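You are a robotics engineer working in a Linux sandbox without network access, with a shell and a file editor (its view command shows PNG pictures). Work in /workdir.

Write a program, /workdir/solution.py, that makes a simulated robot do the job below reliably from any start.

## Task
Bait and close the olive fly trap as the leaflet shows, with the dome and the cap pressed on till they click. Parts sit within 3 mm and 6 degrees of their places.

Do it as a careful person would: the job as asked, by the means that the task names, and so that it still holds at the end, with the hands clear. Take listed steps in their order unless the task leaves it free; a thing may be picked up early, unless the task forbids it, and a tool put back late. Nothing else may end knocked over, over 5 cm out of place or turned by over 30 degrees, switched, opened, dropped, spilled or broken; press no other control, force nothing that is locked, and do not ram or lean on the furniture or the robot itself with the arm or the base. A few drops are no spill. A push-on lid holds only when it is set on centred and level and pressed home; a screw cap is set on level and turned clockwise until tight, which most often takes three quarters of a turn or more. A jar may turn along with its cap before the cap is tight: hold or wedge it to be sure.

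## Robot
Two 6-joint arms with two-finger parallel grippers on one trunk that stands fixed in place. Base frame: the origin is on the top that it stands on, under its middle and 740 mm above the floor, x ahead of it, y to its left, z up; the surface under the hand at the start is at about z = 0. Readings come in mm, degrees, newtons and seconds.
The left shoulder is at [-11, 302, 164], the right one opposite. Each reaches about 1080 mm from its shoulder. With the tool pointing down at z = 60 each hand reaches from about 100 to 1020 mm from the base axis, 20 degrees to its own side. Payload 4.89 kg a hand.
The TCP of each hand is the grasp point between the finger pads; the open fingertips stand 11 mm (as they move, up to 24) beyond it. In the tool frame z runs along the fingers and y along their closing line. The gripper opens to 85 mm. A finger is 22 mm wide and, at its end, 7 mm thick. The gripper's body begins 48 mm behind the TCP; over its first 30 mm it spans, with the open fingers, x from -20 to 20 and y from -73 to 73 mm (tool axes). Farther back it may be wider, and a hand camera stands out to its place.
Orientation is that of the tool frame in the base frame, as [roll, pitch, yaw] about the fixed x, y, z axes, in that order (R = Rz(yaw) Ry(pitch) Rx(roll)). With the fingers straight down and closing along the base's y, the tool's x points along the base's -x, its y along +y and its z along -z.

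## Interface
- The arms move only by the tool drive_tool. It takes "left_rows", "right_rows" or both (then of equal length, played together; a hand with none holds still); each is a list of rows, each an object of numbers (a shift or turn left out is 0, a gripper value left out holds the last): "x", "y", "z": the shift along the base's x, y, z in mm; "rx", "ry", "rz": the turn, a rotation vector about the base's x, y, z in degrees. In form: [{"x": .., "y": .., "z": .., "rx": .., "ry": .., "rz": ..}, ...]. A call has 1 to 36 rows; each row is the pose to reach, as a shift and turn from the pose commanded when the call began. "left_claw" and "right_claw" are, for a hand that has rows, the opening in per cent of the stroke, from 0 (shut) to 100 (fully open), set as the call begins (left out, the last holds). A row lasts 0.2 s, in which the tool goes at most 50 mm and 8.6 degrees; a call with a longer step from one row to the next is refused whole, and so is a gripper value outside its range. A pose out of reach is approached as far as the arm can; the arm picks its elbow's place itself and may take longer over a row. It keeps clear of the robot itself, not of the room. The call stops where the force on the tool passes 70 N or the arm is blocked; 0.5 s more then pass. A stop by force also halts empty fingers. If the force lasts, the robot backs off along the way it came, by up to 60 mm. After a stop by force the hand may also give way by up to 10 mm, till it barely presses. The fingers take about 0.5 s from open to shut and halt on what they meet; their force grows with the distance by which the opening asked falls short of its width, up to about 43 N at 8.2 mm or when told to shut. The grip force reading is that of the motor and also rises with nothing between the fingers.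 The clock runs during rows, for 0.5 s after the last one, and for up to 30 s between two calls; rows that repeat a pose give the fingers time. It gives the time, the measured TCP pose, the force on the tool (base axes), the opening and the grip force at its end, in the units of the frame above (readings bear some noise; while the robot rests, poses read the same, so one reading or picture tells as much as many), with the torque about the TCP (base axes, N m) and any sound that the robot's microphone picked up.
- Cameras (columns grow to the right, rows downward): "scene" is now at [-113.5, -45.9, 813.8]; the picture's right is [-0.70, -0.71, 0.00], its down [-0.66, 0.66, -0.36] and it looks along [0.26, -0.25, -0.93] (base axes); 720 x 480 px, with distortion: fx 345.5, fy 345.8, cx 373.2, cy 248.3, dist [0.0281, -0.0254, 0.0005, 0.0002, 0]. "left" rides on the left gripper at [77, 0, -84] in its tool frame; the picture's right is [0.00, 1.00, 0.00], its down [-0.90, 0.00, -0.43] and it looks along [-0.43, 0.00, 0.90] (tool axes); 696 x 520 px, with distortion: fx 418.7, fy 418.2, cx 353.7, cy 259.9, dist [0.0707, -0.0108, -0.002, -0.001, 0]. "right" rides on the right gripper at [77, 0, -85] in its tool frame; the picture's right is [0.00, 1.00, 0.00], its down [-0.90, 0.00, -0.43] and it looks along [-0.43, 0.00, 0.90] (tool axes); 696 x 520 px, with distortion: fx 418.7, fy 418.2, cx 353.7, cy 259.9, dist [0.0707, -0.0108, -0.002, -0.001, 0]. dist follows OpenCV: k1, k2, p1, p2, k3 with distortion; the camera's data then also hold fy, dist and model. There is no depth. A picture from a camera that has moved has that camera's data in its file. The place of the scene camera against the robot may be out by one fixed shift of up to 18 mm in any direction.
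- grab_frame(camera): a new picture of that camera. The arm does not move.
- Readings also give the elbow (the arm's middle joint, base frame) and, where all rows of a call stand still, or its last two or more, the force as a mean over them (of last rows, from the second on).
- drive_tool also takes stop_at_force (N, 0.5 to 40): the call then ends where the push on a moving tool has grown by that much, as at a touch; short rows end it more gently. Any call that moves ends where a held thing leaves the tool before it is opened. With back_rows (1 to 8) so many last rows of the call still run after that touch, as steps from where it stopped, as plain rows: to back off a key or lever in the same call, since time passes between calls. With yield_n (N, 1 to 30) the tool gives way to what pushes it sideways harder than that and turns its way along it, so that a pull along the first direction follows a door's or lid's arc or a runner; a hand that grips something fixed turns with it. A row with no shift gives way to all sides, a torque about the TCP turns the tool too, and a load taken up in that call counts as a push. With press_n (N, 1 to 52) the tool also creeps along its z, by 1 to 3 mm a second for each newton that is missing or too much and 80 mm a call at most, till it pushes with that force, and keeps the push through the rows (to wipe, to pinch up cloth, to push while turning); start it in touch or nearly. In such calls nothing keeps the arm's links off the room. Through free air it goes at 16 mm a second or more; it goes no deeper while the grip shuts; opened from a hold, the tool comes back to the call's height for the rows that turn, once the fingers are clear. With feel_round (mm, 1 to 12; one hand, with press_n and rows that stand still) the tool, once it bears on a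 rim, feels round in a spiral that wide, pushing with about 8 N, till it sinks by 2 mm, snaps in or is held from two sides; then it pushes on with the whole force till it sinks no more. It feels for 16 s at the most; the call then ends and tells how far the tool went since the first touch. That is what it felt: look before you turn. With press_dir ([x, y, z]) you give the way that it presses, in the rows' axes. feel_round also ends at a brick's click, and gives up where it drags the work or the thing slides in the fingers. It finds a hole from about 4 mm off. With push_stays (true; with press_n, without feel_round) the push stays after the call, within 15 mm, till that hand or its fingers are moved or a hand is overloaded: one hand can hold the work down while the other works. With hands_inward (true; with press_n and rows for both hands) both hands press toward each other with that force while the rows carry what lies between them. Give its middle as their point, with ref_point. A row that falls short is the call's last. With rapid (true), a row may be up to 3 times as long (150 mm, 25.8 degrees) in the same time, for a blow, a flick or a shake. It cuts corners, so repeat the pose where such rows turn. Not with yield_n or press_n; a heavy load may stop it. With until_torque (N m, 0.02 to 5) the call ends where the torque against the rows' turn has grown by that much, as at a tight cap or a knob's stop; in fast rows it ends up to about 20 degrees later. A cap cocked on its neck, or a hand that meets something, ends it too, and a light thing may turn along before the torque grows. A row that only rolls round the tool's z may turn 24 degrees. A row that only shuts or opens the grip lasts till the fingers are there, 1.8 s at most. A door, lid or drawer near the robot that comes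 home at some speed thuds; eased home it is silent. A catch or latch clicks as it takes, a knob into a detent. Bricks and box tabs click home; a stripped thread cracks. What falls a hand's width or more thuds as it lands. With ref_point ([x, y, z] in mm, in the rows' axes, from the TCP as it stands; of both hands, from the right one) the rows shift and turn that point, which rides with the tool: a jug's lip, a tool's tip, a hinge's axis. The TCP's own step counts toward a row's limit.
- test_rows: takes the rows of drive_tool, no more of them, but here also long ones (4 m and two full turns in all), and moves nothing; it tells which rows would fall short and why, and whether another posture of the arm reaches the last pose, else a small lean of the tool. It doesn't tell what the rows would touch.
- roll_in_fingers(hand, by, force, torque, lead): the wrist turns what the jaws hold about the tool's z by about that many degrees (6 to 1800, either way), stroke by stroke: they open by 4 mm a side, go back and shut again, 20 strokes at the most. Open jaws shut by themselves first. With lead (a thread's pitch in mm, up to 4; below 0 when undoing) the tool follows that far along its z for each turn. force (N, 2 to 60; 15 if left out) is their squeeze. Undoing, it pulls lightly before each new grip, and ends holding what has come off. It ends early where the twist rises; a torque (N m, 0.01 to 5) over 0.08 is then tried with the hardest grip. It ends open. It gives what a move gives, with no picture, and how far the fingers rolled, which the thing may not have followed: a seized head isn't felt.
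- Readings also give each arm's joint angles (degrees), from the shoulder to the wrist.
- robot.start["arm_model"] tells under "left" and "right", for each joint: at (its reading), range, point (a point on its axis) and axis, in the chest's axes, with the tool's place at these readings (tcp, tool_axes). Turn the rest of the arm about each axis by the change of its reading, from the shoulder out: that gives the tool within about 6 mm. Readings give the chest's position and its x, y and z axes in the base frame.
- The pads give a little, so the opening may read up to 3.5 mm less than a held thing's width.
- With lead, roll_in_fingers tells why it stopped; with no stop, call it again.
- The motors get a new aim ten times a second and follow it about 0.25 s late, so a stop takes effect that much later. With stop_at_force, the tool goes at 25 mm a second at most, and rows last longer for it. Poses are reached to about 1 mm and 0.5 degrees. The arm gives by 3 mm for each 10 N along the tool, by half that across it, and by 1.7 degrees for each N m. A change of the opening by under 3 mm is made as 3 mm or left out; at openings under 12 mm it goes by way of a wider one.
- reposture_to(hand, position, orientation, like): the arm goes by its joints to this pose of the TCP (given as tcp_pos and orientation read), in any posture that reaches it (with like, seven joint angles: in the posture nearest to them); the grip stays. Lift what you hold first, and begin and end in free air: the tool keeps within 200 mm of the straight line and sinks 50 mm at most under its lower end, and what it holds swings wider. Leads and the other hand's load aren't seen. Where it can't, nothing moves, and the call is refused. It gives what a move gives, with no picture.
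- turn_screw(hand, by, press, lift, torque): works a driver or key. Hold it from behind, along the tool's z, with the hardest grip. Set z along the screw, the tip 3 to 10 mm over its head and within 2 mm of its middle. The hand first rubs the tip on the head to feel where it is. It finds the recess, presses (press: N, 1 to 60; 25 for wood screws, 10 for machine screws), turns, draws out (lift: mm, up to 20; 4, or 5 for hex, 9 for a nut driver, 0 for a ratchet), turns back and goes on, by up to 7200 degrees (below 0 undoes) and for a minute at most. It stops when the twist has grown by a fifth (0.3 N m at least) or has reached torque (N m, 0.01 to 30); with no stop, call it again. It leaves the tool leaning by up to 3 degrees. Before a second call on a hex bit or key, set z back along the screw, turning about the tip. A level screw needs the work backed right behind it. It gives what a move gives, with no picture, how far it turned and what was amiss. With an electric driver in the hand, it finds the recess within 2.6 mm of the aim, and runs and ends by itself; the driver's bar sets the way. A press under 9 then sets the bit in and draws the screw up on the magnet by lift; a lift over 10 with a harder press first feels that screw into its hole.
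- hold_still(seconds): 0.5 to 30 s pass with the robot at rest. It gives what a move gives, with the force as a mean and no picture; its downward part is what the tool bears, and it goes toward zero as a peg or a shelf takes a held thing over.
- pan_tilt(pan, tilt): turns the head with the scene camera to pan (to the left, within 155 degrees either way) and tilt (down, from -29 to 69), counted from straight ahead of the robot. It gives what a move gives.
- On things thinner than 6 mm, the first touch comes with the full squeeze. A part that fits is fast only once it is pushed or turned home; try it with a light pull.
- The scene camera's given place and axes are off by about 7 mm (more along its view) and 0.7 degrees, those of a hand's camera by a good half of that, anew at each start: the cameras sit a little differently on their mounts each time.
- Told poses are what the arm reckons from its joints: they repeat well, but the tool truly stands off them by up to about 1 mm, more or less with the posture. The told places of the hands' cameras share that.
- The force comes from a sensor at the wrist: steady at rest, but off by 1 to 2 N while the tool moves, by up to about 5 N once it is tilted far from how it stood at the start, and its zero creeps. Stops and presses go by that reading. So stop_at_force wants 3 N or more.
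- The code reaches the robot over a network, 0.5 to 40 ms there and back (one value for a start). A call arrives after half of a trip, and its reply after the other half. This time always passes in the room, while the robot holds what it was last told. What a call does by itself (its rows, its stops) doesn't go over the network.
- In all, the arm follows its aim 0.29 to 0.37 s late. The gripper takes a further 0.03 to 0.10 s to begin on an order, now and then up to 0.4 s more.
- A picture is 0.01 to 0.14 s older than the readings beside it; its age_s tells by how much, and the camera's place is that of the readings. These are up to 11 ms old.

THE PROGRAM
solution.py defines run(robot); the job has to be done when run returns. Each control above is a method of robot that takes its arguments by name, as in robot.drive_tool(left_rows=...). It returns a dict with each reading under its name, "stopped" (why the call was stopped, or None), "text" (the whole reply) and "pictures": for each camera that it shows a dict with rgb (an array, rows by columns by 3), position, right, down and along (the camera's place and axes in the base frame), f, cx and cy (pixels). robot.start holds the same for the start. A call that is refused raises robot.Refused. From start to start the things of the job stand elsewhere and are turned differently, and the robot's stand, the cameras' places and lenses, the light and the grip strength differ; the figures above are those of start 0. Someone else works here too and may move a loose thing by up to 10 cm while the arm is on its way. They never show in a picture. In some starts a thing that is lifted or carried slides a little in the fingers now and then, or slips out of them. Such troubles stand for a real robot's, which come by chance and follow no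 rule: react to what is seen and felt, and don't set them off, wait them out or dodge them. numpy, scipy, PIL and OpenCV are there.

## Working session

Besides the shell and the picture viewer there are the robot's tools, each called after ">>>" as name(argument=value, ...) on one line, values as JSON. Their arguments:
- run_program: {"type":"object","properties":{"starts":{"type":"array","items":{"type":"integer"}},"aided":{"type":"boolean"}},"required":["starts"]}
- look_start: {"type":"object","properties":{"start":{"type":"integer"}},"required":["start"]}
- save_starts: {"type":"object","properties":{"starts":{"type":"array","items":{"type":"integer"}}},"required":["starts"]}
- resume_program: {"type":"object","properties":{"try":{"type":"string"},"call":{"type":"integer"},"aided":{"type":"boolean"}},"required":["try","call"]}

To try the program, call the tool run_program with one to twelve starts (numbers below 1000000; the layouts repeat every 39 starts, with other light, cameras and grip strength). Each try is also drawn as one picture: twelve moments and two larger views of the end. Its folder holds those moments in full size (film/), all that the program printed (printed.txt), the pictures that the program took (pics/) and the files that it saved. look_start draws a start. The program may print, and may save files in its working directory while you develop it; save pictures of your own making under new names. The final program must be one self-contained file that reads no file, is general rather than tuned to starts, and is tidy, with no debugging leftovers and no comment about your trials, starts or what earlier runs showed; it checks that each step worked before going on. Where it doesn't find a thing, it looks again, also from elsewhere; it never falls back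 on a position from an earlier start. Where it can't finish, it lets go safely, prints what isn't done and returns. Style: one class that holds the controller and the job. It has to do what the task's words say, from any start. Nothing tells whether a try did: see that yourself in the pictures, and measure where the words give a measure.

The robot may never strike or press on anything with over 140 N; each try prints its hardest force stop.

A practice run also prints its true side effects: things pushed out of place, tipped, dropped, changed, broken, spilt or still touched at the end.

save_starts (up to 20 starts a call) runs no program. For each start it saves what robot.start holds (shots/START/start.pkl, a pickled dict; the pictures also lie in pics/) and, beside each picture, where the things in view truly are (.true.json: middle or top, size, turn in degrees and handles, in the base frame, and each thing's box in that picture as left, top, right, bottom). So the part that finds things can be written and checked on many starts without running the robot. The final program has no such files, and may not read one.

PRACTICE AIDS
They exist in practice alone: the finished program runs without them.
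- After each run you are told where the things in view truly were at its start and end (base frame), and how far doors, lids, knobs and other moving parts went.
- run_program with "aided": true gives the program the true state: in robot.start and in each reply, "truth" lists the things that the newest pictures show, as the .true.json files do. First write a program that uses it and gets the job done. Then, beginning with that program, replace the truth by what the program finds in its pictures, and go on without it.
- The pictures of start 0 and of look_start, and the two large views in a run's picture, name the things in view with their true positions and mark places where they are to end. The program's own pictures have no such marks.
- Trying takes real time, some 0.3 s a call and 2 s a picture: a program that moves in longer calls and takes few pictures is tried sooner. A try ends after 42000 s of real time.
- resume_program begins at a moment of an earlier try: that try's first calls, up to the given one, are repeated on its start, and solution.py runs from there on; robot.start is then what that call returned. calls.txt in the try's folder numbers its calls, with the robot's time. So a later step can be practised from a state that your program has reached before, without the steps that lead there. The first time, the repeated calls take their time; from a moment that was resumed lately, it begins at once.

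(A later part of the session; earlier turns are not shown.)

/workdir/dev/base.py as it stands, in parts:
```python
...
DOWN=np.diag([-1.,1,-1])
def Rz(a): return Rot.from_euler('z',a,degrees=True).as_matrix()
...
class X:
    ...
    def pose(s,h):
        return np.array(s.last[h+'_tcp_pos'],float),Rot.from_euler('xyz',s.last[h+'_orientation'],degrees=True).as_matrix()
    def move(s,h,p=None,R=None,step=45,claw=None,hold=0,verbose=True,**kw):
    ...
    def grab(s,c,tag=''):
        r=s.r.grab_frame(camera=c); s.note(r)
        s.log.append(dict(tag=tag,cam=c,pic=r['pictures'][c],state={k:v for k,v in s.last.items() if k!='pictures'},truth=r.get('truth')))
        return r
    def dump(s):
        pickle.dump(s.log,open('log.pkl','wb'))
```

View /workdir/dev/sheet.jpg

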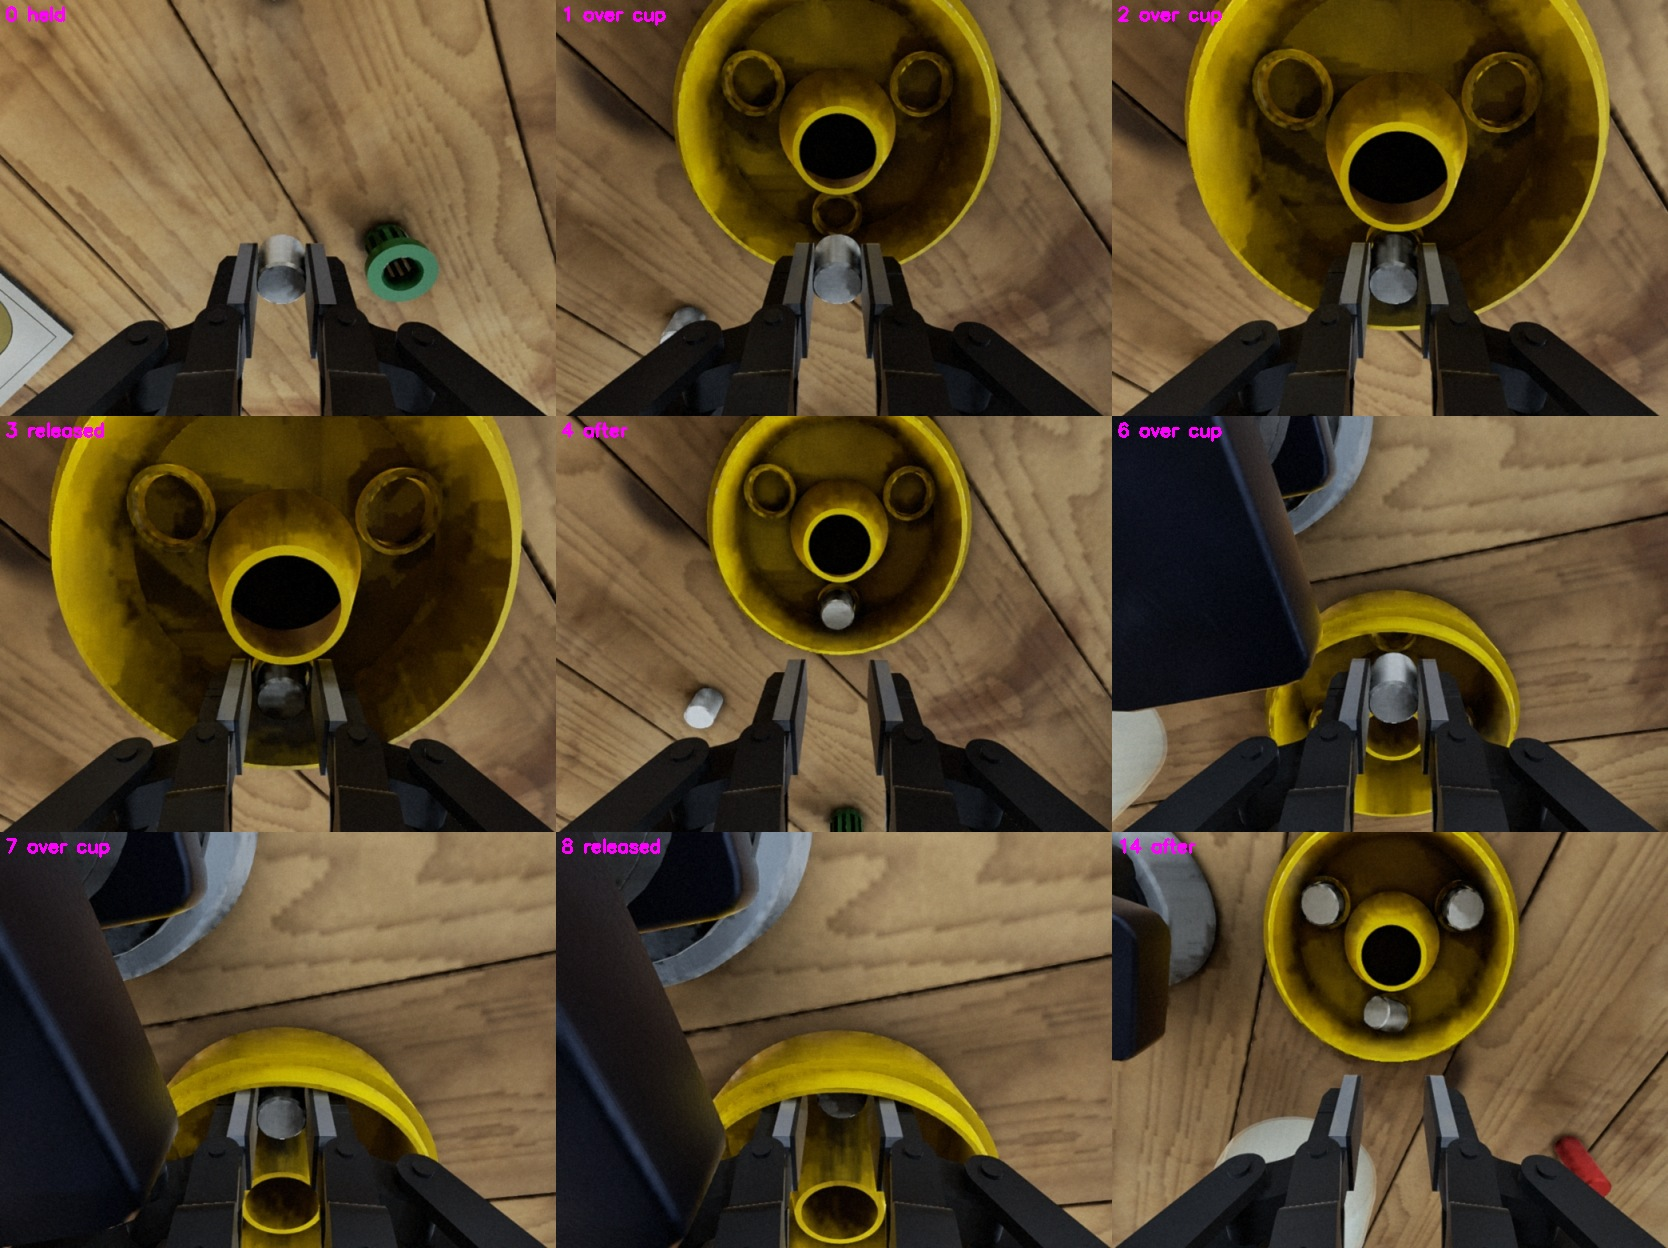

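```bash
cd /workdir; cat > dev/e4.py <<'E'
def run(robot):
    x=X(robot); h='right'; rec=[]
    def mv(p,R,tag,**k):
        x.move(h,p,R,verbose=False,**k); rec.append((tag,np.array(p,float),R,*x.pose(h),x.last[h+'_joint angles']))
    P=np.array([300,-50,150.]); R=Rz(20)@DOWN
    mv(P,R,'go')
    for i in range(3): mv(P,R,'same',hold=3)
    for ax in range(3):
        d=np.eye(3)[ax]
        for t in list(np.arange(.25,3.01,.25))+list(np.arange(2.75,-.01,-.25)): mv(P+d*t,R,f'creep{ax}')
    for i in range(5):
        mv(P+[0,0,20],R,'up'); mv(P,R,'down')
    for i in range(4):
        mv(P+[10,10,20],R,'up'); mv(P,R,'diag')
    for i in range(12): mv(P-[0,0,2*i],R,'desc')
    rng=np.random.default_rng(0)
    for i in range(30): mv(P+rng.normal(size=3)*15,R,'rand')
    pickle.dump((rec,robot.start['arm_model']),open('rec.pkl','wb'))
E
cat dev/base.py dev/e4.py > solution.py
cat > dev/kin.py <<'E'
import numpy as np
from scipy.spatial.transform import Rotation as Rot
J6=[0,1,3,4,5,6]
def fk(am,q):
    R=np.eye(3); t=np.zeros(3); pts=[]; axs=[]
    for k,j in enumerate(J6):
        p=np.array(am['point'][j]); a=np.array(am['axis'][j]); a=a/np.linalg.norm(a)
        pts.append(R@p+t); axs.append(R@a)
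        Q=Rot.from_rotvec(a*(q[k]-am['at'][j]),degrees=True).as_matrix()
        t=t+R@(p-Q@p); R=R@Q
    return R@np.array(am['tcp'])+t+[0,0,164],R@np.array(am['tool_axes']).T,np.array(pts)+[0,0,164],np.array(axs)
def jac(am,q):
    p,R,pts,axs=fk(am,q)
    return np.vstack([np.cross(axs,p-pts).T*np.pi/180,axs.T])
E
cat > dev/a4.py <<'E'
import sys,pickle; sys.path.insert(0,'dev')
from kin import *
np.set_printoptions(suppress=True,linewidth=200,precision=2,sign=' ',floatmode='fixed')
rec,am=pickle.load(open(sys.argv[1]+'/rec.pkl','rb')); am=am['right']
prev=None
for tag,p,R,q,Q,j in rec:
    J=jac(am,np.array(j)[J6]); e=np.r_[q-p,Rot.from_matrix(Q@R.T).as_rotvec(degrees=True)]
    d=np.zeros(6) if prev is None else np.linalg.solve(J,np.r_[p-prev,0,0,0]); prev=p
    print(tag.ljust(7),e[:3],'dq',d[:5],'eq',np.linalg.solve(J,e))
E
```

```text
(no output)
```

>>> run_program(starts=[3])

```text
start 3: the program ran to its end; ended at 125 s after 136 calls; force stops 0; side effects: none; picture: runs/007_start3/film.png
truly, at the start (base frame, mm): fly trap bowl middle [153.0, 30.0, 22.0], turned -101.0 degrees; bait tablet middle [359.0, 159.0, 11.0], turned -39.0 degrees; bait tablet middle [308.0, 60.0, 11.0], turned 122.0 degrees; bait tablet middle [368.0, 291.0, 11.0], turned -122.0 degrees; lure basket middle [318.0, 232.0, 19.0], turned 44.0 degrees; scent lure middle [340.0, -74.0, 22.0], turned 109.0 degrees; clear trap dome middle [142.0, -185.0, 48.0], turned 105.0 degrees; hanger cap middle [379.0, -292.0, 29.0], turned -53.0 degrees; leaflet middle [656.0, -24.0, 133.0], turned -91.0 degrees; coil of garden wire middle [630.0, 400.0, 10.0], turned -90.0 degrees; taped carton of refills middle [630.0, -410.0, 55.0], turned -95.0 degrees
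truly, at the end (base frame, mm): fly trap bowl middle [153.0, 30.0, 22.0], turned -101.0 degrees; bait tablet middle [359.0, 159.0, 11.0], turned -39.0 degrees; bait tablet middle [308.0, 60.0, 11.0], turned 122.0 degrees; bait tablet middle [368.0, 291.0, 11.0], turned -122.0 degrees; lure basket middle [318.0, 232.0, 19.0], turned 44.0 degrees; scent lure middle [340.0, -74.0, 22.0], turned 109.0 degrees; clear trap dome middle [142.0, -185.0, 48.0], turned 105.0 degrees; hanger cap middle [379.0, -292.0, 29.0], turned -53.0 degrees; coil of garden wire middle [630.0, 400.0, 10.0], turned -90.0 degrees; leaflet middle [656.0, -24.0, 133.0], turned -91.0 degrees
```

```bash
cd /workdir; R=$(ls -d runs/*|tail -1); python3 dev/a4.py $R
```

```text
go      [-0.60  0.50  0.60] dq [ 0.00  0.00  0.00  0.00  0.00] eq [ 0.22 -0.11  0.08  0.22  0.20  0.22]
same    [-0.10  0.30  0.70] dq [-0.00 -0.00 -0.00 -0.00 -0.00] eq [ 0.06 -0.06 -0.03  0.00  0.03  0.06]
same    [-0.10  0.30  0.70] dq [-0.00 -0.00 -0.00 -0.00 -0.00] eq [ 0.08 -0.10  0.03  0.12  0.07  0.08]
same    [-0.10  0.30  0.70] dq [-0.00 -0.00 -0.00 -0.00 -0.00] eq [ 0.08 -0.10  0.03  0.12  0.07  0.08]
creep0  [-0.35  0.30  0.70] dq [-0.02  0.02 -0.02  0.00 -0.00] eq [ 0.10 -0.12  0.05  0.12  0.07  0.10]
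creep0  [-0.60  0.30  0.70] dq [-0.02  0.02 -0.02  0.00 -0.00] eq [ 0.12 -0.14  0.07  0.12  0.07  0.12]
creep0  [-0.85  0.30  0.70] dq [-0.02  0.02 -0.02  0.00 -0.00] eq [ 0.14 -0.16  0.09  0.12  0.07  0.14]
creep0  [-0.10  0.00  0.70] dq [-0.02  0.02 -0.02  0.00 -0.00] eq [ 0.03 -0.10  0.00 -0.00  0.03  0.13]
creep0  [-0.35  0.00  0.70] dq [-0.02  0.02 -0.02  0.00 -0.00] eq [ 0.07 -0.16  0.08  0.12  0.07  0.07]
creep0  [-0.60  0.00  0.70] dq [-0.02  0.02 -0.02  0.00 -0.00] eq [ 0.09 -0.17  0.10  0.12  0.07  0.09]
creep0  [-0.85  0.00  0.70] dq [-0.02  0.02 -0.02  0.00 -0.00] eq [ 0.11 -0.19  0.12  0.12  0.07  0.11]
creep0  [-1.10  0.00  0.70] dq [-0.02  0.02 -0.02  0.00 -0.00] eq [ 0.13 -0.21  0.14  0.11  0.07  0.13]
creep0  [-0.35 -0.20  0.60] dq [-0.02  0.02 -0.02  0.00 -0.00] eq [ 0.03 -0.14  0.06  0.01  0.03  0.13]
creep0  [-0.60 -0.10  0.70] dq [-0.02  0.02 -0.02  0.00 -0.00] eq [ 0.08 -0.19  0.11  0.12  0.07  0.08]
creep0  [-0.85 -0.10  0.60] dq [-0.02  0.02 -0.02  0.00 -0.00] eq [ 0.10 -0.20  0.14  0.13  0.07  0.10]
creep0  [-1.10 -0.10  0.60] dq [-0.02  0.02 -0.02  0.00 -0.00] eq [ 0.10 -0.18  0.10  0.01  0.03  0.10]
creep0  [-0.85 -0.10  0.70] dq [ 0.02 -0.02  0.02 -0.00  0.00] eq [ 0.10 -0.21  0.13  0.12  0.07  0.10]
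creep0  [-0.60 -0.10  0.70] dq [ 0.02 -0.02  0.02 -0.00  0.00] eq [ 0.08 -0.19  0.11  0.12  0.07  0.08]
creep0  [-0.35 -0.10  0.70] dq [ 0.02 -0.02  0.02 -0.00  0.00] eq [ 0.06 -0.17  0.10  0.12  0.07  0.06]
creep0  [-0.10 -0.10  0.60] dq [ 0.02 -0.02  0.02 -0.00  0.00] eq [ 0.04 -0.14  0.09  0.14  0.07  0.04]
creep0  [ 0.15 -0.10  0.70] dq [ 0.02 -0.02  0.02 -0.00  0.00] eq [ 0.01 -0.13  0.06  0.12  0.07  0.01]
creep0  [-0.60  0.10  0.60] dq [ 0.02 -0.02  0.02 -0.00  0.00] eq [ 0.10 -0.15  0.10  0.13  0.07  0.10]
creep0  [-0.25  0.10  0.60] dq [ 0.02 -0.02  0.02 -0.00  0.00] eq [ 0.07 -0.13  0.07  0.14  0.07  0.07]
creep0  [ 0.00  0.10  0.70] dq [ 0.02 -0.02  0.02 -0.00  0.00] eq [ 0.05 -0.12  0.05  0.12  0.07  0.05]
creep0  [ 0.25  0.10  0.60] dq [ 0.02 -0.02  0.02 -0.00  0.00] eq [ 0.03 -0.09  0.04  0.14  0.07  0.03]
creep0  [ 0.50  0.10  0.60] dq [ 0.02 -0.02  0.02 -0.00  0.00] eq [ 0.01 -0.07  0.02  0.14  0.07  0.01]
creep0  [-0.55  0.20  0.60] dq [ 0.02 -0.02  0.02 -0.00  0.00] eq [ 0.11 -0.14  0.09  0.14  0.07  0.11]
creep0  [-0.30  0.10  0.60] dq [ 0.02 -0.02  0.02 -0.00  0.00] eq [ 0.07 -0.13  0.08  0.14  0.07  0.07]
creep1  [-0.30 -0.05  0.60] dq [ 0.03  0.03 -0.03  0.00  0.00] eq [ 0.06 -0.15  0.10  0.13  0.07  0.06]
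creep1  [-0.30 -0.30  0.60] dq [ 0.03  0.03 -0.03  0.00  0.00] eq [ 0.03 -0.18  0.12  0.13  0.07  0.03]
creep1  [-0.30 -0.65  0.60] dq [ 0.03  0.03 -0.03  0.00  0.00] eq [-0.00 -0.22  0.16  0.13  0.07 -0.00]
creep1  [-0.30 -0.80  0.60] dq [ 0.03  0.03 -0.03  0.00  0.00] eq [-0.02 -0.24  0.18  0.13  0.07 -0.02]
creep1  [ 0.20  0.05  0.50] dq [ 0.03  0.03 -0.03  0.00  0.00] eq [ 0.01 -0.05 -0.01  0.03  0.03  0.01]
creep1  [ 0.30 -0.30  0.50] dq [ 0.03  0.03 -0.03  0.00  0.00] eq [-0.02 -0.12  0.09  0.15  0.07 -0.02]
creep1  [ 0.30 -0.55  0.50] dq [ 0.03  0.03 -0.03  0.00  0.00] eq [-0.05 -0.15  0.12  0.15  0.07 -0.05]
creep1  [ 0.30 -0.80  0.50] dq [ 0.03  0.03 -0.03  0.00  0.00] eq [-0.07 -0.19  0.15  0.15  0.07 -0.07]
creep1  [ 0.30 -1.05  0.50] dq [ 0.03  0.03 -0.03  0.00  0.00] eq [-0.10 -0.22  0.18  0.15  0.07 -0.10]
creep1  [ 0.20 -0.30  0.40] dq [ 0.03  0.03 -0.03  0.00  0.00] eq [-0.03 -0.09  0.04  0.05  0.03 -0.03]
creep1  [ 0.20 -0.55  0.50] dq [ 0.03  0.03 -0.03  0.00  0.00] eq [-0.04 -0.16  0.13  0.15  0.07 -0.04]
creep1  [ 0.20 -0.80  0.50] dq [ 0.03  0.03 -0.03  0.00  0.00] eq [-0.08 -0.16  0.09  0.03  0.03 -0.08]
creep1  [ 0.20 -0.55  0.50] dq [-0.03 -0.03  0.03 -0.00 -0.00] eq [-0.06 -0.13  0.06  0.03  0.03 -0.06]
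creep1  [ 0.20 -0.30  0.50] dq [-0.03 -0.03  0.03 -0.00 -0.00] eq [-0.03 -0.10  0.03  0.03  0.03 -0.03]
creep1  [ 0.20 -0.05  0.50] dq [-0.03 -0.03  0.03 -0.00 -0.00] eq [-0.00 -0.07  0.01  0.03  0.03 -0.00]
creep1  [ 0.20 -0.60  0.60] dq [-0.03 -0.03  0.03 -0.00 -0.00] eq [-0.10 -0.21  0.16  0.18 -0.03 -0.10]
creep1  [ 0.20 -0.35  0.50] dq [-0.03 -0.03  0.03 -0.00 -0.00] eq [-0.03 -0.10  0.04  0.03  0.03 -0.04]
creep1  [ 0.20 -0.10  0.60] dq [-0.03 -0.03  0.03 -0.00 -0.00] eq [ 0.01 -0.12  0.06  0.14  0.07  0.01]
creep1  [ 0.20  0.25  0.50] dq [-0.03 -0.03  0.03 -0.00 -0.00] eq [ 0.05 -0.06  0.03  0.16  0.07  0.05]
creep1  [ 0.20  0.40  0.60] dq [-0.03 -0.03  0.03 -0.00 -0.00] eq [ 0.06 -0.05  0.01  0.14  0.07  0.06]
creep1  [-0.10 -0.25  0.70] dq [-0.03 -0.03  0.03 -0.00 -0.00] eq [-0.03 -0.20  0.13  0.16 -0.03 -0.03]
creep1  [-0.10  0.00  0.70] dq [-0.03 -0.03  0.03 -0.00 -0.00] eq [ 0.05 -0.14  0.07  0.12  0.07  0.05]
creep1  [-0.10  0.25  0.70] dq [-0.03 -0.03  0.03 -0.00 -0.00] eq [ 0.07 -0.10  0.04  0.12  0.07  0.07]
creep1  [-0.10  0.50  0.70] dq [-0.03 -0.03  0.03 -0.00 -0.00] eq [ 0.10 -0.07  0.01  0.12  0.07  0.10]
creep2  [-0.10  0.50  0.45] dq [ 0.00 -0.02 -0.02 -0.04  0.00] eq [ 0.10 -0.05  0.03  0.17  0.07  0.10]
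creep2  [-0.10  0.50  0.20] dq [ 0.00 -0.02 -0.02 -0.04  0.00] eq [ 0.10 -0.03  0.05  0.21  0.07  0.10]
creep2  [-0.10  0.50 -0.05] dq [ 0.00 -0.02 -0.02 -0.04  0.00] eq [ 0.10 -0.01  0.08  0.25  0.07  0.10]
creep2  [-0.10  0.50 -0.30] dq [ 0.00 -0.02 -0.02 -0.04  0.00] eq [ 0.10  0.01  0.10  0.30  0.07  0.10]
creep2  [-0.20  0.50  0.15] dq [-0.00 -0.02 -0.02 -0.04 -0.00] eq [ 0.11 -0.04  0.07  0.22  0.07  0.11]
creep2  [-0.20  0.50 -0.20] dq [-0.00 -0.02 -0.02 -0.04 -0.00] eq [ 0.11 -0.01  0.10  0.28  0.07  0.11]
creep2  [-0.20  0.50 -0.45] dq [-0.00 -0.02 -0.02 -0.04 -0.00] eq [ 0.11  0.01  0.12  0.32  0.07  0.11]
creep2  [-0.20  0.50 -0.70] dq [-0.00 -0.02 -0.02 -0.04 -0.00] eq [ 0.11  0.03  0.15  0.36  0.07  0.11]
creep2  [-0.20  0.50 -0.95] dq [-0.00 -0.02 -0.02 -0.04 -0.00] eq [ 0.11  0.05  0.17  0.41  0.07  0.11]
creep2  [-0.10  0.50  0.00] dq [-0.00 -0.02 -0.02 -0.04 -0.00] eq [ 0.10 -0.02  0.07  0.24  0.07  0.10]
creep2  [-0.10  0.50 -0.25] dq [-0.00 -0.02 -0.02 -0.04 -0.00] eq [ 0.10  0.00  0.10  0.29  0.07  0.10]
creep2  [-0.10  0.50 -0.50] dq [-0.00 -0.02 -0.02 -0.04 -0.00] eq [ 0.10  0.02  0.12  0.33  0.07  0.10]
creep2  [-0.10  0.50 -0.25] dq [ 0.00  0.02  0.02  0.04  0.00] eq [ 0.10  0.00  0.10  0.29  0.07  0.10]
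creep2  [-0.10  0.50  0.00] dq [ 0.00  0.02  0.02  0.04  0.00] eq [ 0.10 -0.02  0.07  0.24  0.07  0.10]
creep2  [-0.10  0.50  0.25] dq [ 0.00  0.02  0.02  0.04  0.00] eq [ 0.10 -0.04  0.05  0.20  0.07  0.10]
creep2  [ 0.00  0.40 -0.70] dq [ 0.00  0.02  0.02  0.04  0.00] eq [ 0.06  0.07  0.08  0.24  0.03  0.06]
creep2  [ 0.00  0.40 -0.45] dq [ 0.00  0.02  0.02  0.04  0.00] eq [ 0.08  0.01  0.12  0.32  0.07  0.08]
creep2  [ 0.00  0.40 -0.20] dq [ 0.00  0.02  0.02  0.04  0.00] eq [ 0.08 -0.01  0.10  0.28  0.07  0.08]
creep2  [ 0.00  0.40  0.05] dq [ 0.00  0.02  0.02  0.04  0.00] eq [ 0.08 -0.03  0.07  0.23  0.07  0.08]
creep2  [ 0.00  0.40  0.30] dq [ 0.00  0.02  0.02  0.04  0.00] eq [ 0.08 -0.05  0.05  0.19  0.07  0.08]
creep2  [-0.30  0.50 -0.55] dq [-0.00  0.02  0.02  0.04 -0.00] eq [ 0.10  0.05  0.08  0.22  0.03  0.10]
creep2  [-0.30  0.50 -0.20] dq [-0.00  0.02  0.02  0.04 -0.00] eq [ 0.12 -0.02  0.11  0.28  0.07  0.12]
creep2  [-0.30  0.50  0.05] dq [-0.00  0.02  0.02  0.04 -0.00] eq [ 0.12 -0.04  0.08  0.23  0.07  0.12]
creep2  [-0.30  0.50  0.30] dq [-0.00  0.02  0.02  0.04 -0.00] eq [ 0.12 -0.06  0.06  0.19  0.07  0.12]
up      [-0.10  0.40  0.30] dq [-0.00 -1.41 -1.98 -3.39 -0.00] eq [ 0.03 -0.09  0.10  0.23 -0.03  0.03]
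down    [-0.20  0.40  0.70] dq [-0.00  1.60  1.87  3.47 -0.00] eq [ 0.06 -0.02 -0.10 -0.12 -0.00  0.06]
up      [-0.40  0.10  0.40] dq [-0.00 -1.40 -1.99 -3.39  0.00] eq [ 0.05 -0.05 -0.02 -0.07  0.00  0.05]
down    [-0.10  0.30  0.00] dq [-0.00  1.60  1.86  3.47 -0.00] eq [ 0.02  0.06 -0.09 -0.12 -0.03  0.02]
up      [-0.40  0.10  0.50] dq [-0.00 -1.40 -1.99 -3.39  0.00] eq [ 0.05 -0.05 -0.03 -0.09  0.00  0.05]
down    [-0.10  0.40  0.50] dq [-0.00  1.60  1.86  3.46 -0.00] eq [ 0.03  0.04 -0.15 -0.20 -0.03  0.03]
up      [-0.40  0.20  0.60] dq [-0.00 -1.40 -1.99 -3.39  0.00] eq [ 0.06 -0.05 -0.05 -0.10  0.00  0.06]
down    [-0.50  0.30 -0.10] dq [ 0.00  1.60  1.87  3.47 -0.00] eq [ 0.06  0.04 -0.05 -0.10 -0.03  0.06]
up      [-0.80  0.10  0.00] dq [ 0.00 -1.41 -1.98 -3.39 -0.00] eq [ 0.08 -0.05  0.05 -0.00 -0.00  0.08]
down    [-0.40  0.20  0.40] dq [ 0.00  1.60  1.87  3.47  0.00] eq [ 0.04 -0.00 -0.09 -0.19 -0.03  0.04]
up      [ 0.10  0.20  0.10] dq [ 0.18  0.61 -3.86 -3.25  0.00] eq [ 0.05  0.09 -0.14 -0.18  0.06  0.05]
diag    [ 0.30 -0.10  0.40] dq [-0.19 -0.41  3.76  3.35 -0.00] eq [-0.04 -0.02 -0.05 -0.07  0.00  0.06]
up      [-0.30  0.20 -0.30] dq [ 0.18  0.60 -3.85 -3.25 -0.00] eq [ 0.08  0.09 -0.07 -0.11  0.06  0.08]
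diag    [ 0.20  0.40  0.20] dq [-0.19 -0.40  3.76  3.36 -0.00] eq [ 0.02  0.05 -0.08 -0.03  0.00  0.02]
up      [-0.20 -0.20 -0.20] dq [ 0.18  0.60 -3.85 -3.25 -0.00] eq [ 0.03  0.04 -0.05 -0.13  0.06  0.03]
diag    [-0.20  0.30  0.40] dq [-0.19 -0.41  3.76  3.35 -0.00] eq [ 0.05 -0.01 -0.06 -0.07  0.00  0.05]
up      [-0.30  0.30 -0.20] dq [ 0.18  0.60 -3.85 -3.25 -0.00] eq [ 0.09  0.10 -0.10 -0.13  0.06  0.09]
diag    [ 0.10 -0.20  0.30] dq [-0.19 -0.41  3.76  3.35 -0.00] eq [-0.03 -0.04 -0.01 -0.05 -0.00 -0.03]
desc    [-0.10 -0.20  0.30] dq [-0.00 -0.00 -0.00 -0.00 -0.00] eq [-0.01 -0.06  0.00 -0.05 -0.00 -0.01]
desc    [-0.20 -0.10  0.10] dq [-0.00  0.16  0.19  0.35  0.00] eq [-0.01 -0.00 -0.04 -0.14 -0.03 -0.01]
desc    [-0.20 -0.30  0.20] dq [ 0.00  0.16  0.18  0.35 -0.00] eq [-0.03 -0.03 -0.03 -0.16 -0.03 -0.03]
desc    [-0.20  0.00  0.10] dq [ 0.00  0.17  0.18  0.35 -0.00] eq [ 0.02 -0.02  0.01 -0.02  0.00  0.02]
desc    [-0.10 -0.10  0.00] dq [ 0.00  0.17  0.18  0.35 -0.00] eq [-0.00 -0.02  0.02 -0.00  0.00 -0.00]
desc    [ 0.00 -0.20  0.20] dq [-0.00  0.17  0.18  0.35  0.00] eq [-0.04 -0.01 -0.06 -0.16 -0.03 -0.04]
desc    [-0.10 -0.10 -0.10] dq [-0.00  0.17  0.18  0.35 -0.00] eq [-0.02  0.02 -0.03 -0.10 -0.03 -0.02]
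desc    [-0.20 -0.20 -0.20] dq [-0.00  0.17  0.18  0.35  0.00] eq [-0.00 -0.02  0.06  0.03 -0.00 -0.00]
desc    [ 0.00 -0.10  0.30] dq [ 0.00  0.18  0.18  0.35 -0.00] eq [-0.01 -0.04 -0.01 -0.05 -0.00 -0.01]
desc    [ 0.10  0.20  0.30] dq [ 0.00  0.18  0.17  0.35  0.00] eq [ 0.01  0.01 -0.06 -0.05  0.00  0.01]
desc    [ 0.00  0.00  0.00] dq [ 0.00  0.18  0.17  0.35  0.00] eq [-0.00 -0.00  0.00  0.00 -0.00 -0.00]
desc    [ 0.00  0.20 -0.20] dq [ 0.00  0.18  0.17  0.36 -0.00] eq [ 0.00  0.08 -0.07 -0.09 -0.03  0.00]
rand    [-0.19  0.18 -0.21] dq [-0.37 -2.48 -2.96 -5.43 -0.00] eq [ 0.04  0.02  0.01  0.04  0.00  0.14]
rand    [-0.47  0.24 -0.12] dq [-0.63 -0.44  1.11  0.66 -0.00] eq [ 0.07 -0.00  0.02  0.02  0.00  0.17]
rand    [-0.36  0.39 -0.04] dq [ 0.75  5.26 -2.70  2.56 -0.00] eq [ 0.08  0.12 -0.18 -0.28  0.03  0.08]
rand    [-0.12  0.05 -0.12] dq [ 0.96 -6.98  4.29 -2.69  0.00] eq [ 0.04 -0.03  0.07  0.14  0.03  0.14]
rand    [-0.12 -0.42  0.49] dq [ 2.18  1.41  2.09  3.49  0.00] eq [ 0.02 -0.07 -0.03 -0.14  0.09  0.12]
rand    [-0.22 -0.34  0.24] dq [-2.67  0.12 -2.48 -2.37  0.00] eq [-0.04 -0.04 -0.03 -0.17 -0.03 -0.04]
rand    [ 0.13 -0.44 -0.07] dq [ 0.92  3.91 -4.38 -0.48 -0.00] eq [-0.02  0.03 -0.05 -0.15  0.06  0.08]
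rand    [-0.20  0.18  0.33] dq [-3.94 -2.35  1.01 -1.34  0.01] eq [-0.04 -0.01 -0.06 -0.14 -0.12 -0.04]
rand    [-0.25 -0.01 -0.25] dq [ 1.76  2.17  0.68  2.84 -0.00] eq [ 0.06  0.06 -0.06 -0.12  0.06  0.16]
rand    [ 0.13 -0.23  0.30] dq [ 1.58 -4.37  1.48 -2.89  0.00] eq [-0.02 -0.08  0.05  0.06  0.03 -0.02]
rand    [-0.26 -0.46  0.09] dq [ 0.52  0.84  0.20  1.04 -0.00] eq [ 0.01 -0.02 -0.04 -0.18  0.06  0.11]
rand    [ 0.49 -0.22 -0.13] dq [-1.30  2.02 -3.24 -1.21  0.00] eq [-0.08  0.06 -0.06 -0.10 -0.03  0.02]
rand    [ 0.41 -0.26 -0.26] dq [ 1.05 -2.54  1.23 -1.31  0.00] eq [-0.06  0.02  0.03  0.04  0.00  0.04]
rand    [ 0.30  0.19  0.19] dq [-4.45  0.09 -1.87 -1.78  0.01] eq [-0.07  0.05 -0.09 -0.12 -0.12 -0.07]
rand    [ 0.11  0.38 -0.07] dq [ 3.25  4.80 -1.69  3.11 -0.01] eq [ 0.11  0.15 -0.19 -0.20  0.16  0.21]
rand    [-0.19 -0.37  0.30] dq [ 3.18 -2.24 -1.99 -4.23  0.00] eq [ 0.05 -0.08  0.05  0.02  0.13  0.15]
rand    [-0.02  0.17  0.24] dq [-2.74  4.02 -0.14  3.88  0.01] eq [-0.02  0.07 -0.17 -0.29 -0.07 -0.02]
rand    [ 0.42 -0.13 -0.65] dq [ 2.04 -6.33  4.95 -1.39  0.00] eq [-0.03  0.03  0.11  0.23  0.04 -0.03]
rand    [ 0.03  0.27 -0.25] dq [ 0.73  0.94 -0.29  0.64 -0.00] eq [ 0.06  0.13 -0.11 -0.12  0.06  0.16]
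rand    [-0.04  0.36  0.33] dq [-5.12  1.11  1.77  2.88  0.01] eq [-0.03  0.02 -0.09 -0.14 -0.12 -0.03]
rand    [-0.15  0.45 -0.09] dq [ 1.52 -3.86 -2.55 -6.41  0.00] eq [ 0.06  0.05 -0.03  0.02  0.00  0.06]
rand    [-0.26  0.37 -0.02] dq [ 2.40  5.15  0.18  5.33 -0.00] eq [ 0.15  0.13 -0.17 -0.20  0.15  0.25]
rand    [ 0.15 -0.11 -0.00] dq [-1.05  3.18 -5.48 -2.29  0.00] eq [-0.04  0.04 -0.06 -0.12 -0.03 -0.04]
rand    [-0.15 -0.08 -0.06] dq [ 3.46 -6.76  5.78 -0.99  0.01] eq [ 0.03 -0.05  0.08  0.12  0.04  0.13]
rand    [-0.06 -0.03  0.47] dq [-5.03  1.76 -4.36 -2.61  0.02] eq [-0.02  0.00 -0.10 -0.20 -0.03 -0.02]
rand    [-0.19 -0.08  0.47] dq [ 3.15 -1.85  3.78  1.93  0.00] eq [ 0.09 -0.06 -0.01 -0.01  0.13  0.19]
rand    [-0.04  0.36 -0.53] dq [ 2.00  7.10 -5.37  1.73 -0.00] eq [ 0.07  0.15 -0.10 -0.08  0.05  0.07]
rand    [ 0.10  0.16  0.27] dq [-2.94 -3.48  6.62  3.13 -0.00] eq [-0.05 -0.03 -0.01 -0.00 -0.09 -0.05]
rand    [-0.33  0.14 -0.02] dq [ 2.42 -0.71 -3.53 -4.24 -0.00] eq [ 0.10  0.03 -0.04 -0.04  0.09  0.20]
rand    [-0.22  0.02 -0.04] dq [-5.39 -0.28 -2.45 -2.73  0.01] eq [-0.05 -0.01 -0.01 -0.08 -0.12 -0.05]
```

```bash
cd /workdir; cat > dev/e5.py <<'E'
def run(robot):
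    x=X(robot); h='right'
    tip=lambda w: 11+np.sqrt(56.8**2-(w/2-5.5)**2)-43.1
    def tr(r,*names):
        for t in r.get('truth') or []:
            if t['name'] in names: print('      ',t['name'],t['centre'],t['yaw'],t['tilt'],t['foot_top_z'])
    def show(r):
        print('      ',{k:v for k,v in r.items() if not k.startswith(('left','right_j','right_e','chest','head','truth','pict','text','right j'))})
    bowl=np.array([154.53,29.61]); R=Rz(90)@DOWN
    def pick(c,z,w,name):
        x.move(h,[*c,260],R,claw=(w+14)/.85,verbose=False); x.move(h,[*c,z+30],R,verbose=False,hold=1)
        x.move(h,[*c,z],R,step=10,stop_at_force=4); x.move(h,claw=(w-3)/.85,hold=3)
        x.move(h,[*c,260],R); tr(x.grab(h,'held'),name)
    pick((143.49,-185.29),86+tip(44),44,'clear trap dome')
    x.move(h,[bowl[0]+130,bowl[1],86+tip(44)+70],R,hold=1); x.grab(h,'beside')
    x.move(h,[*bowl,86+tip(44)+70],R,hold=1); x.grab(h,'over')
    x.move(h,[*bowl,86+tip(44)+48],R,hold=1); x.grab(h,'over')
    z=86+tip(44)+34
    for d in list(range(10,-16,-2)):
        r=x.move(h,[*bowl,z+d],R,verbose=False); show(r)
        if 'click' in r['text']: break
    print(r['text'])
    tr(x.grab(h,'pressed'),'clear trap dome','fly trap bowl')
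    x.move(h,[*bowl,z],R); x.move(h,claw=70,hold=2); x.move(h,[*bowl,z+45],R,hold=1); tr(x.grab(h,'after'),'clear trap dome','fly trap bowl')
    x.move(h,[*bowl,260],R)
    pick((318.86,232.38),31+tip(42),42,'lure basket')
    z=31+tip(42)+99
    x.move(h,[*bowl,260],R); x.move(h,[*bowl,z+50],R,hold=1); x.grab(h,'over')
    x.move(h,[*bowl,z-3],R,step=4,stop_at_force=4); x.move(h,claw=65,hold=2); x.move(h,[*bowl,z+45],R,hold=1); tr(x.grab(h,'after'),'lure basket')
    x.move(h,[*bowl,260],R)
    pick((340.55,-73.9),36+tip(20),20,'scent lure')
    z=36+tip(20)+102
    x.move(h,[*bowl,260],R); x.move(h,[*bowl,z+50],R,hold=1); x.grab(h,'over')
    x.move(h,[*bowl,z-3],R,step=4,stop_at_force=4); x.move(h,claw=40,hold=2); x.move(h,[*bowl,z+45],R,hold=1); tr(x.grab(h,'after'),'scent lure')
    x.move(h,[*bowl,260],R)
    pick((380.82,-291.92),12+tip(53),53,'hanger cap')
    z=12+tip(53)+119
    x.move(h,[*bowl,260],R); x.move(h,[*bowl,z+50],R,hold=1); x.grab(h,'over')
    x.move(h,[*bowl,z+16],R,step=4,stop_at_force=4)
    for d in list(range(14,-16,-2)):
        r=x.move(h,[*bowl,z+d],R,verbose=False); show(r)
        if 'click' in r['text']: break
    tr(x.grab(h,'pressed'),'hanger cap')
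    x.move(h,[*bowl,z],R); x.move(h,claw=85,hold=2); x.move(h,[*bowl,z+55],R,hold=1); tr(x.grab(h,'after'),'clear trap dome','hanger cap')
    x.move(h,[*bowl,300],R)
    x.dump()
E
cat dev/base.py dev/e5.py > solution.py
```

```text
(no output)
```

>>> run_program(starts=[3], aided=true)

```text
start 3: the program ran to its end; ended at 105 s after 90 calls; force stops 1, the hardest at 75 N; side effects: none; picture: runs/008_start3/film.png
truly, at the start (base frame, mm): fly trap bowl middle [153.0, 30.0, 22.0], turned -101.0 degrees; bait tablet middle [359.0, 159.0, 11.0], turned -39.0 degrees; bait tablet middle [308.0, 60.0, 11.0], turned 122.0 degrees; bait tablet middle [368.0, 291.0, 11.0], turned -122.0 degrees; lure basket middle [318.0, 232.0, 19.0], turned 44.0 degrees; scent lure middle [340.0, -74.0, 22.0], turned 109.0 degrees; clear trap dome middle [142.0, -185.0, 48.0], turned 105.0 degrees; hanger cap middle [379.0, -292.0, 29.0], turned -53.0 degrees; leaflet middle [656.0, -24.0, 133.0], turned -91.0 degrees; coil of garden wire middle [630.0, 400.0, 10.0], turned -90.0 degrees; taped carton of refills middle [630.0, -410.0, 55.0], turned -95.0 degrees
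truly, at the end (base frame, mm): fly trap bowl middle [155.0, 29.0, 22.0], turned -101.0 degrees; bait tablet middle [359.0, 159.0, 11.0], turned -39.0 degrees; bait tablet middle [308.0, 60.0, 11.0], turned 122.0 degrees; bait tablet middle [368.0, 291.0, 11.0], turned -122.0 degrees; clear trap dome middle [155.0, 29.0, 82.0], turned 105.0 degrees; hanger cap middle [155.0, 29.0, 149.0], turned -45.0 degrees; coil of garden wire middle [630.0, 400.0, 10.0], turned -90.0 degrees
force': [-0.5, -0.5, 7.4], 'right_torque': [-0.02, 0.01, -0.02], 'right_opening': 52.1, 'right_finger_force': 11.8, 'stops so far': '1, the hardest at 75 N'}
       {'stopped': None, 'time': 96.2, 'right_tcp_pos': [155.1, 29.3, 148.4], 'right_orientation': [-179.9, 0.2, -90.0], 'right_ft_force': [-0.6, -0.7, 7.1], 'right_torque': [-0.01, 0.02, -0.01], 'right_opening': 52.1, 'right_finger_force': 10.4, 'stops so far': '1, the hardest at 75 N'}
       {'stopped': None, 'time': 97.1, 'right_tcp_pos': [154.9, 29.0, 146.8], 'right_orientation': [-179.9, 0.2, -90.0], 'right_ft_force': [-0.1, 0.3, 6.0], 'right_torque': [-0.01, 0.01, 0.0], 'right_opening': 51.6, 'right_finger_force': 8.6, 'stops so far': '1, the hardest at 75 N'}
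       {'stopped': None, 'time': 98.0, 'right_tcp_pos': [155.2, 29.2, 144.1], 'right_orientation': [-179.9, 0.2, -90.0], 'right_ft_force': [-0.1, 1.0, 4.8], 'right_torque': [-0.07, 0.0, -0.02], 'right_opening': 51.3, 'right_finger_force': 6.8, 'stops so far': '1, the hardest at 75 N'}
       {'stopped': None, 'time': 98.8, 'right_tcp_pos': [155.4, 29.5, 141.4], 'right_orientation': [-179.9, 0.2, -90.0], 'right_ft_force': [-0.7, -0.1, 4.5], 'right_torque': [-0.05, -0.04, 0.0], 'right_opening': 50.8, 'right_finger_force': 5.4, 'stops so far': '1, the hardest at 75 N'}
       {'stopped': None, 'time': 99.7, 'right_tcp_pos': [155.3, 29.2, 139.0], 'right_orientation': [180.0, 0.1, -90.0], 'right_ft_force': [-0.2, -0.6, 5.4], 'right_torque': [-0.06, 0.05, 0.01], 'right_opening': 50.8, 'right_finger_force': 6.1, 'stops so far': '1, the hardest at 75 N'}
       hanger cap [155.0, 29.0, 149.0] -45.0 0 [119.0, 178.0]
move right [154.5  29.6 151.7] -> [155.1  28.9 151.7] [180.0, 0.1, -90.0] F [0.3, 0.2, -0.1] open 50.8 5.0 J [61.1, -0.2, 0.0, 120.1, 120.1, 90.0, -29.0] stop None t 100.7 pics []
move right [154.5  29.6 151.7] -> [155.1  28.9 151.7] [180.0, 0.1, -90.0] F [0.4, 0.4, 0.1] open 72.9 0.1 J [61.1, -0.2, 0.0, 120.1, 120.1, 90.0, -29.0] stop None t 102.3 pics []
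move right [154.5  29.6 206.7] -> [155.1  28.7 206.6] [-179.9, 0.1, -90.0] F [0.0, 0.3, -0.3] open 72.9 0.1 J [61.1, -3.8, 0.0, 114.7, 111.0, 90.0, -29.0] stop None t 103.6 pics []
       clear trap dome [155.0, 29.0, 82.0] 105.0 0 [34.0, 129.0]
       hanger cap [155.0, 29.0, 149.0] -45.0 0 [119.0, 178.0]
move right [154.5  29.6 300. ] -> [154.8  28.5 300. ] [-179.9, 0.2, -90.0] F [0.3, 0.7, -0.6] open 72.9 0.1 J [61.1, -7.0, 0.0, 103.5, 96.6, 90.0, -29.0] stop None t 104.9 pics []
```

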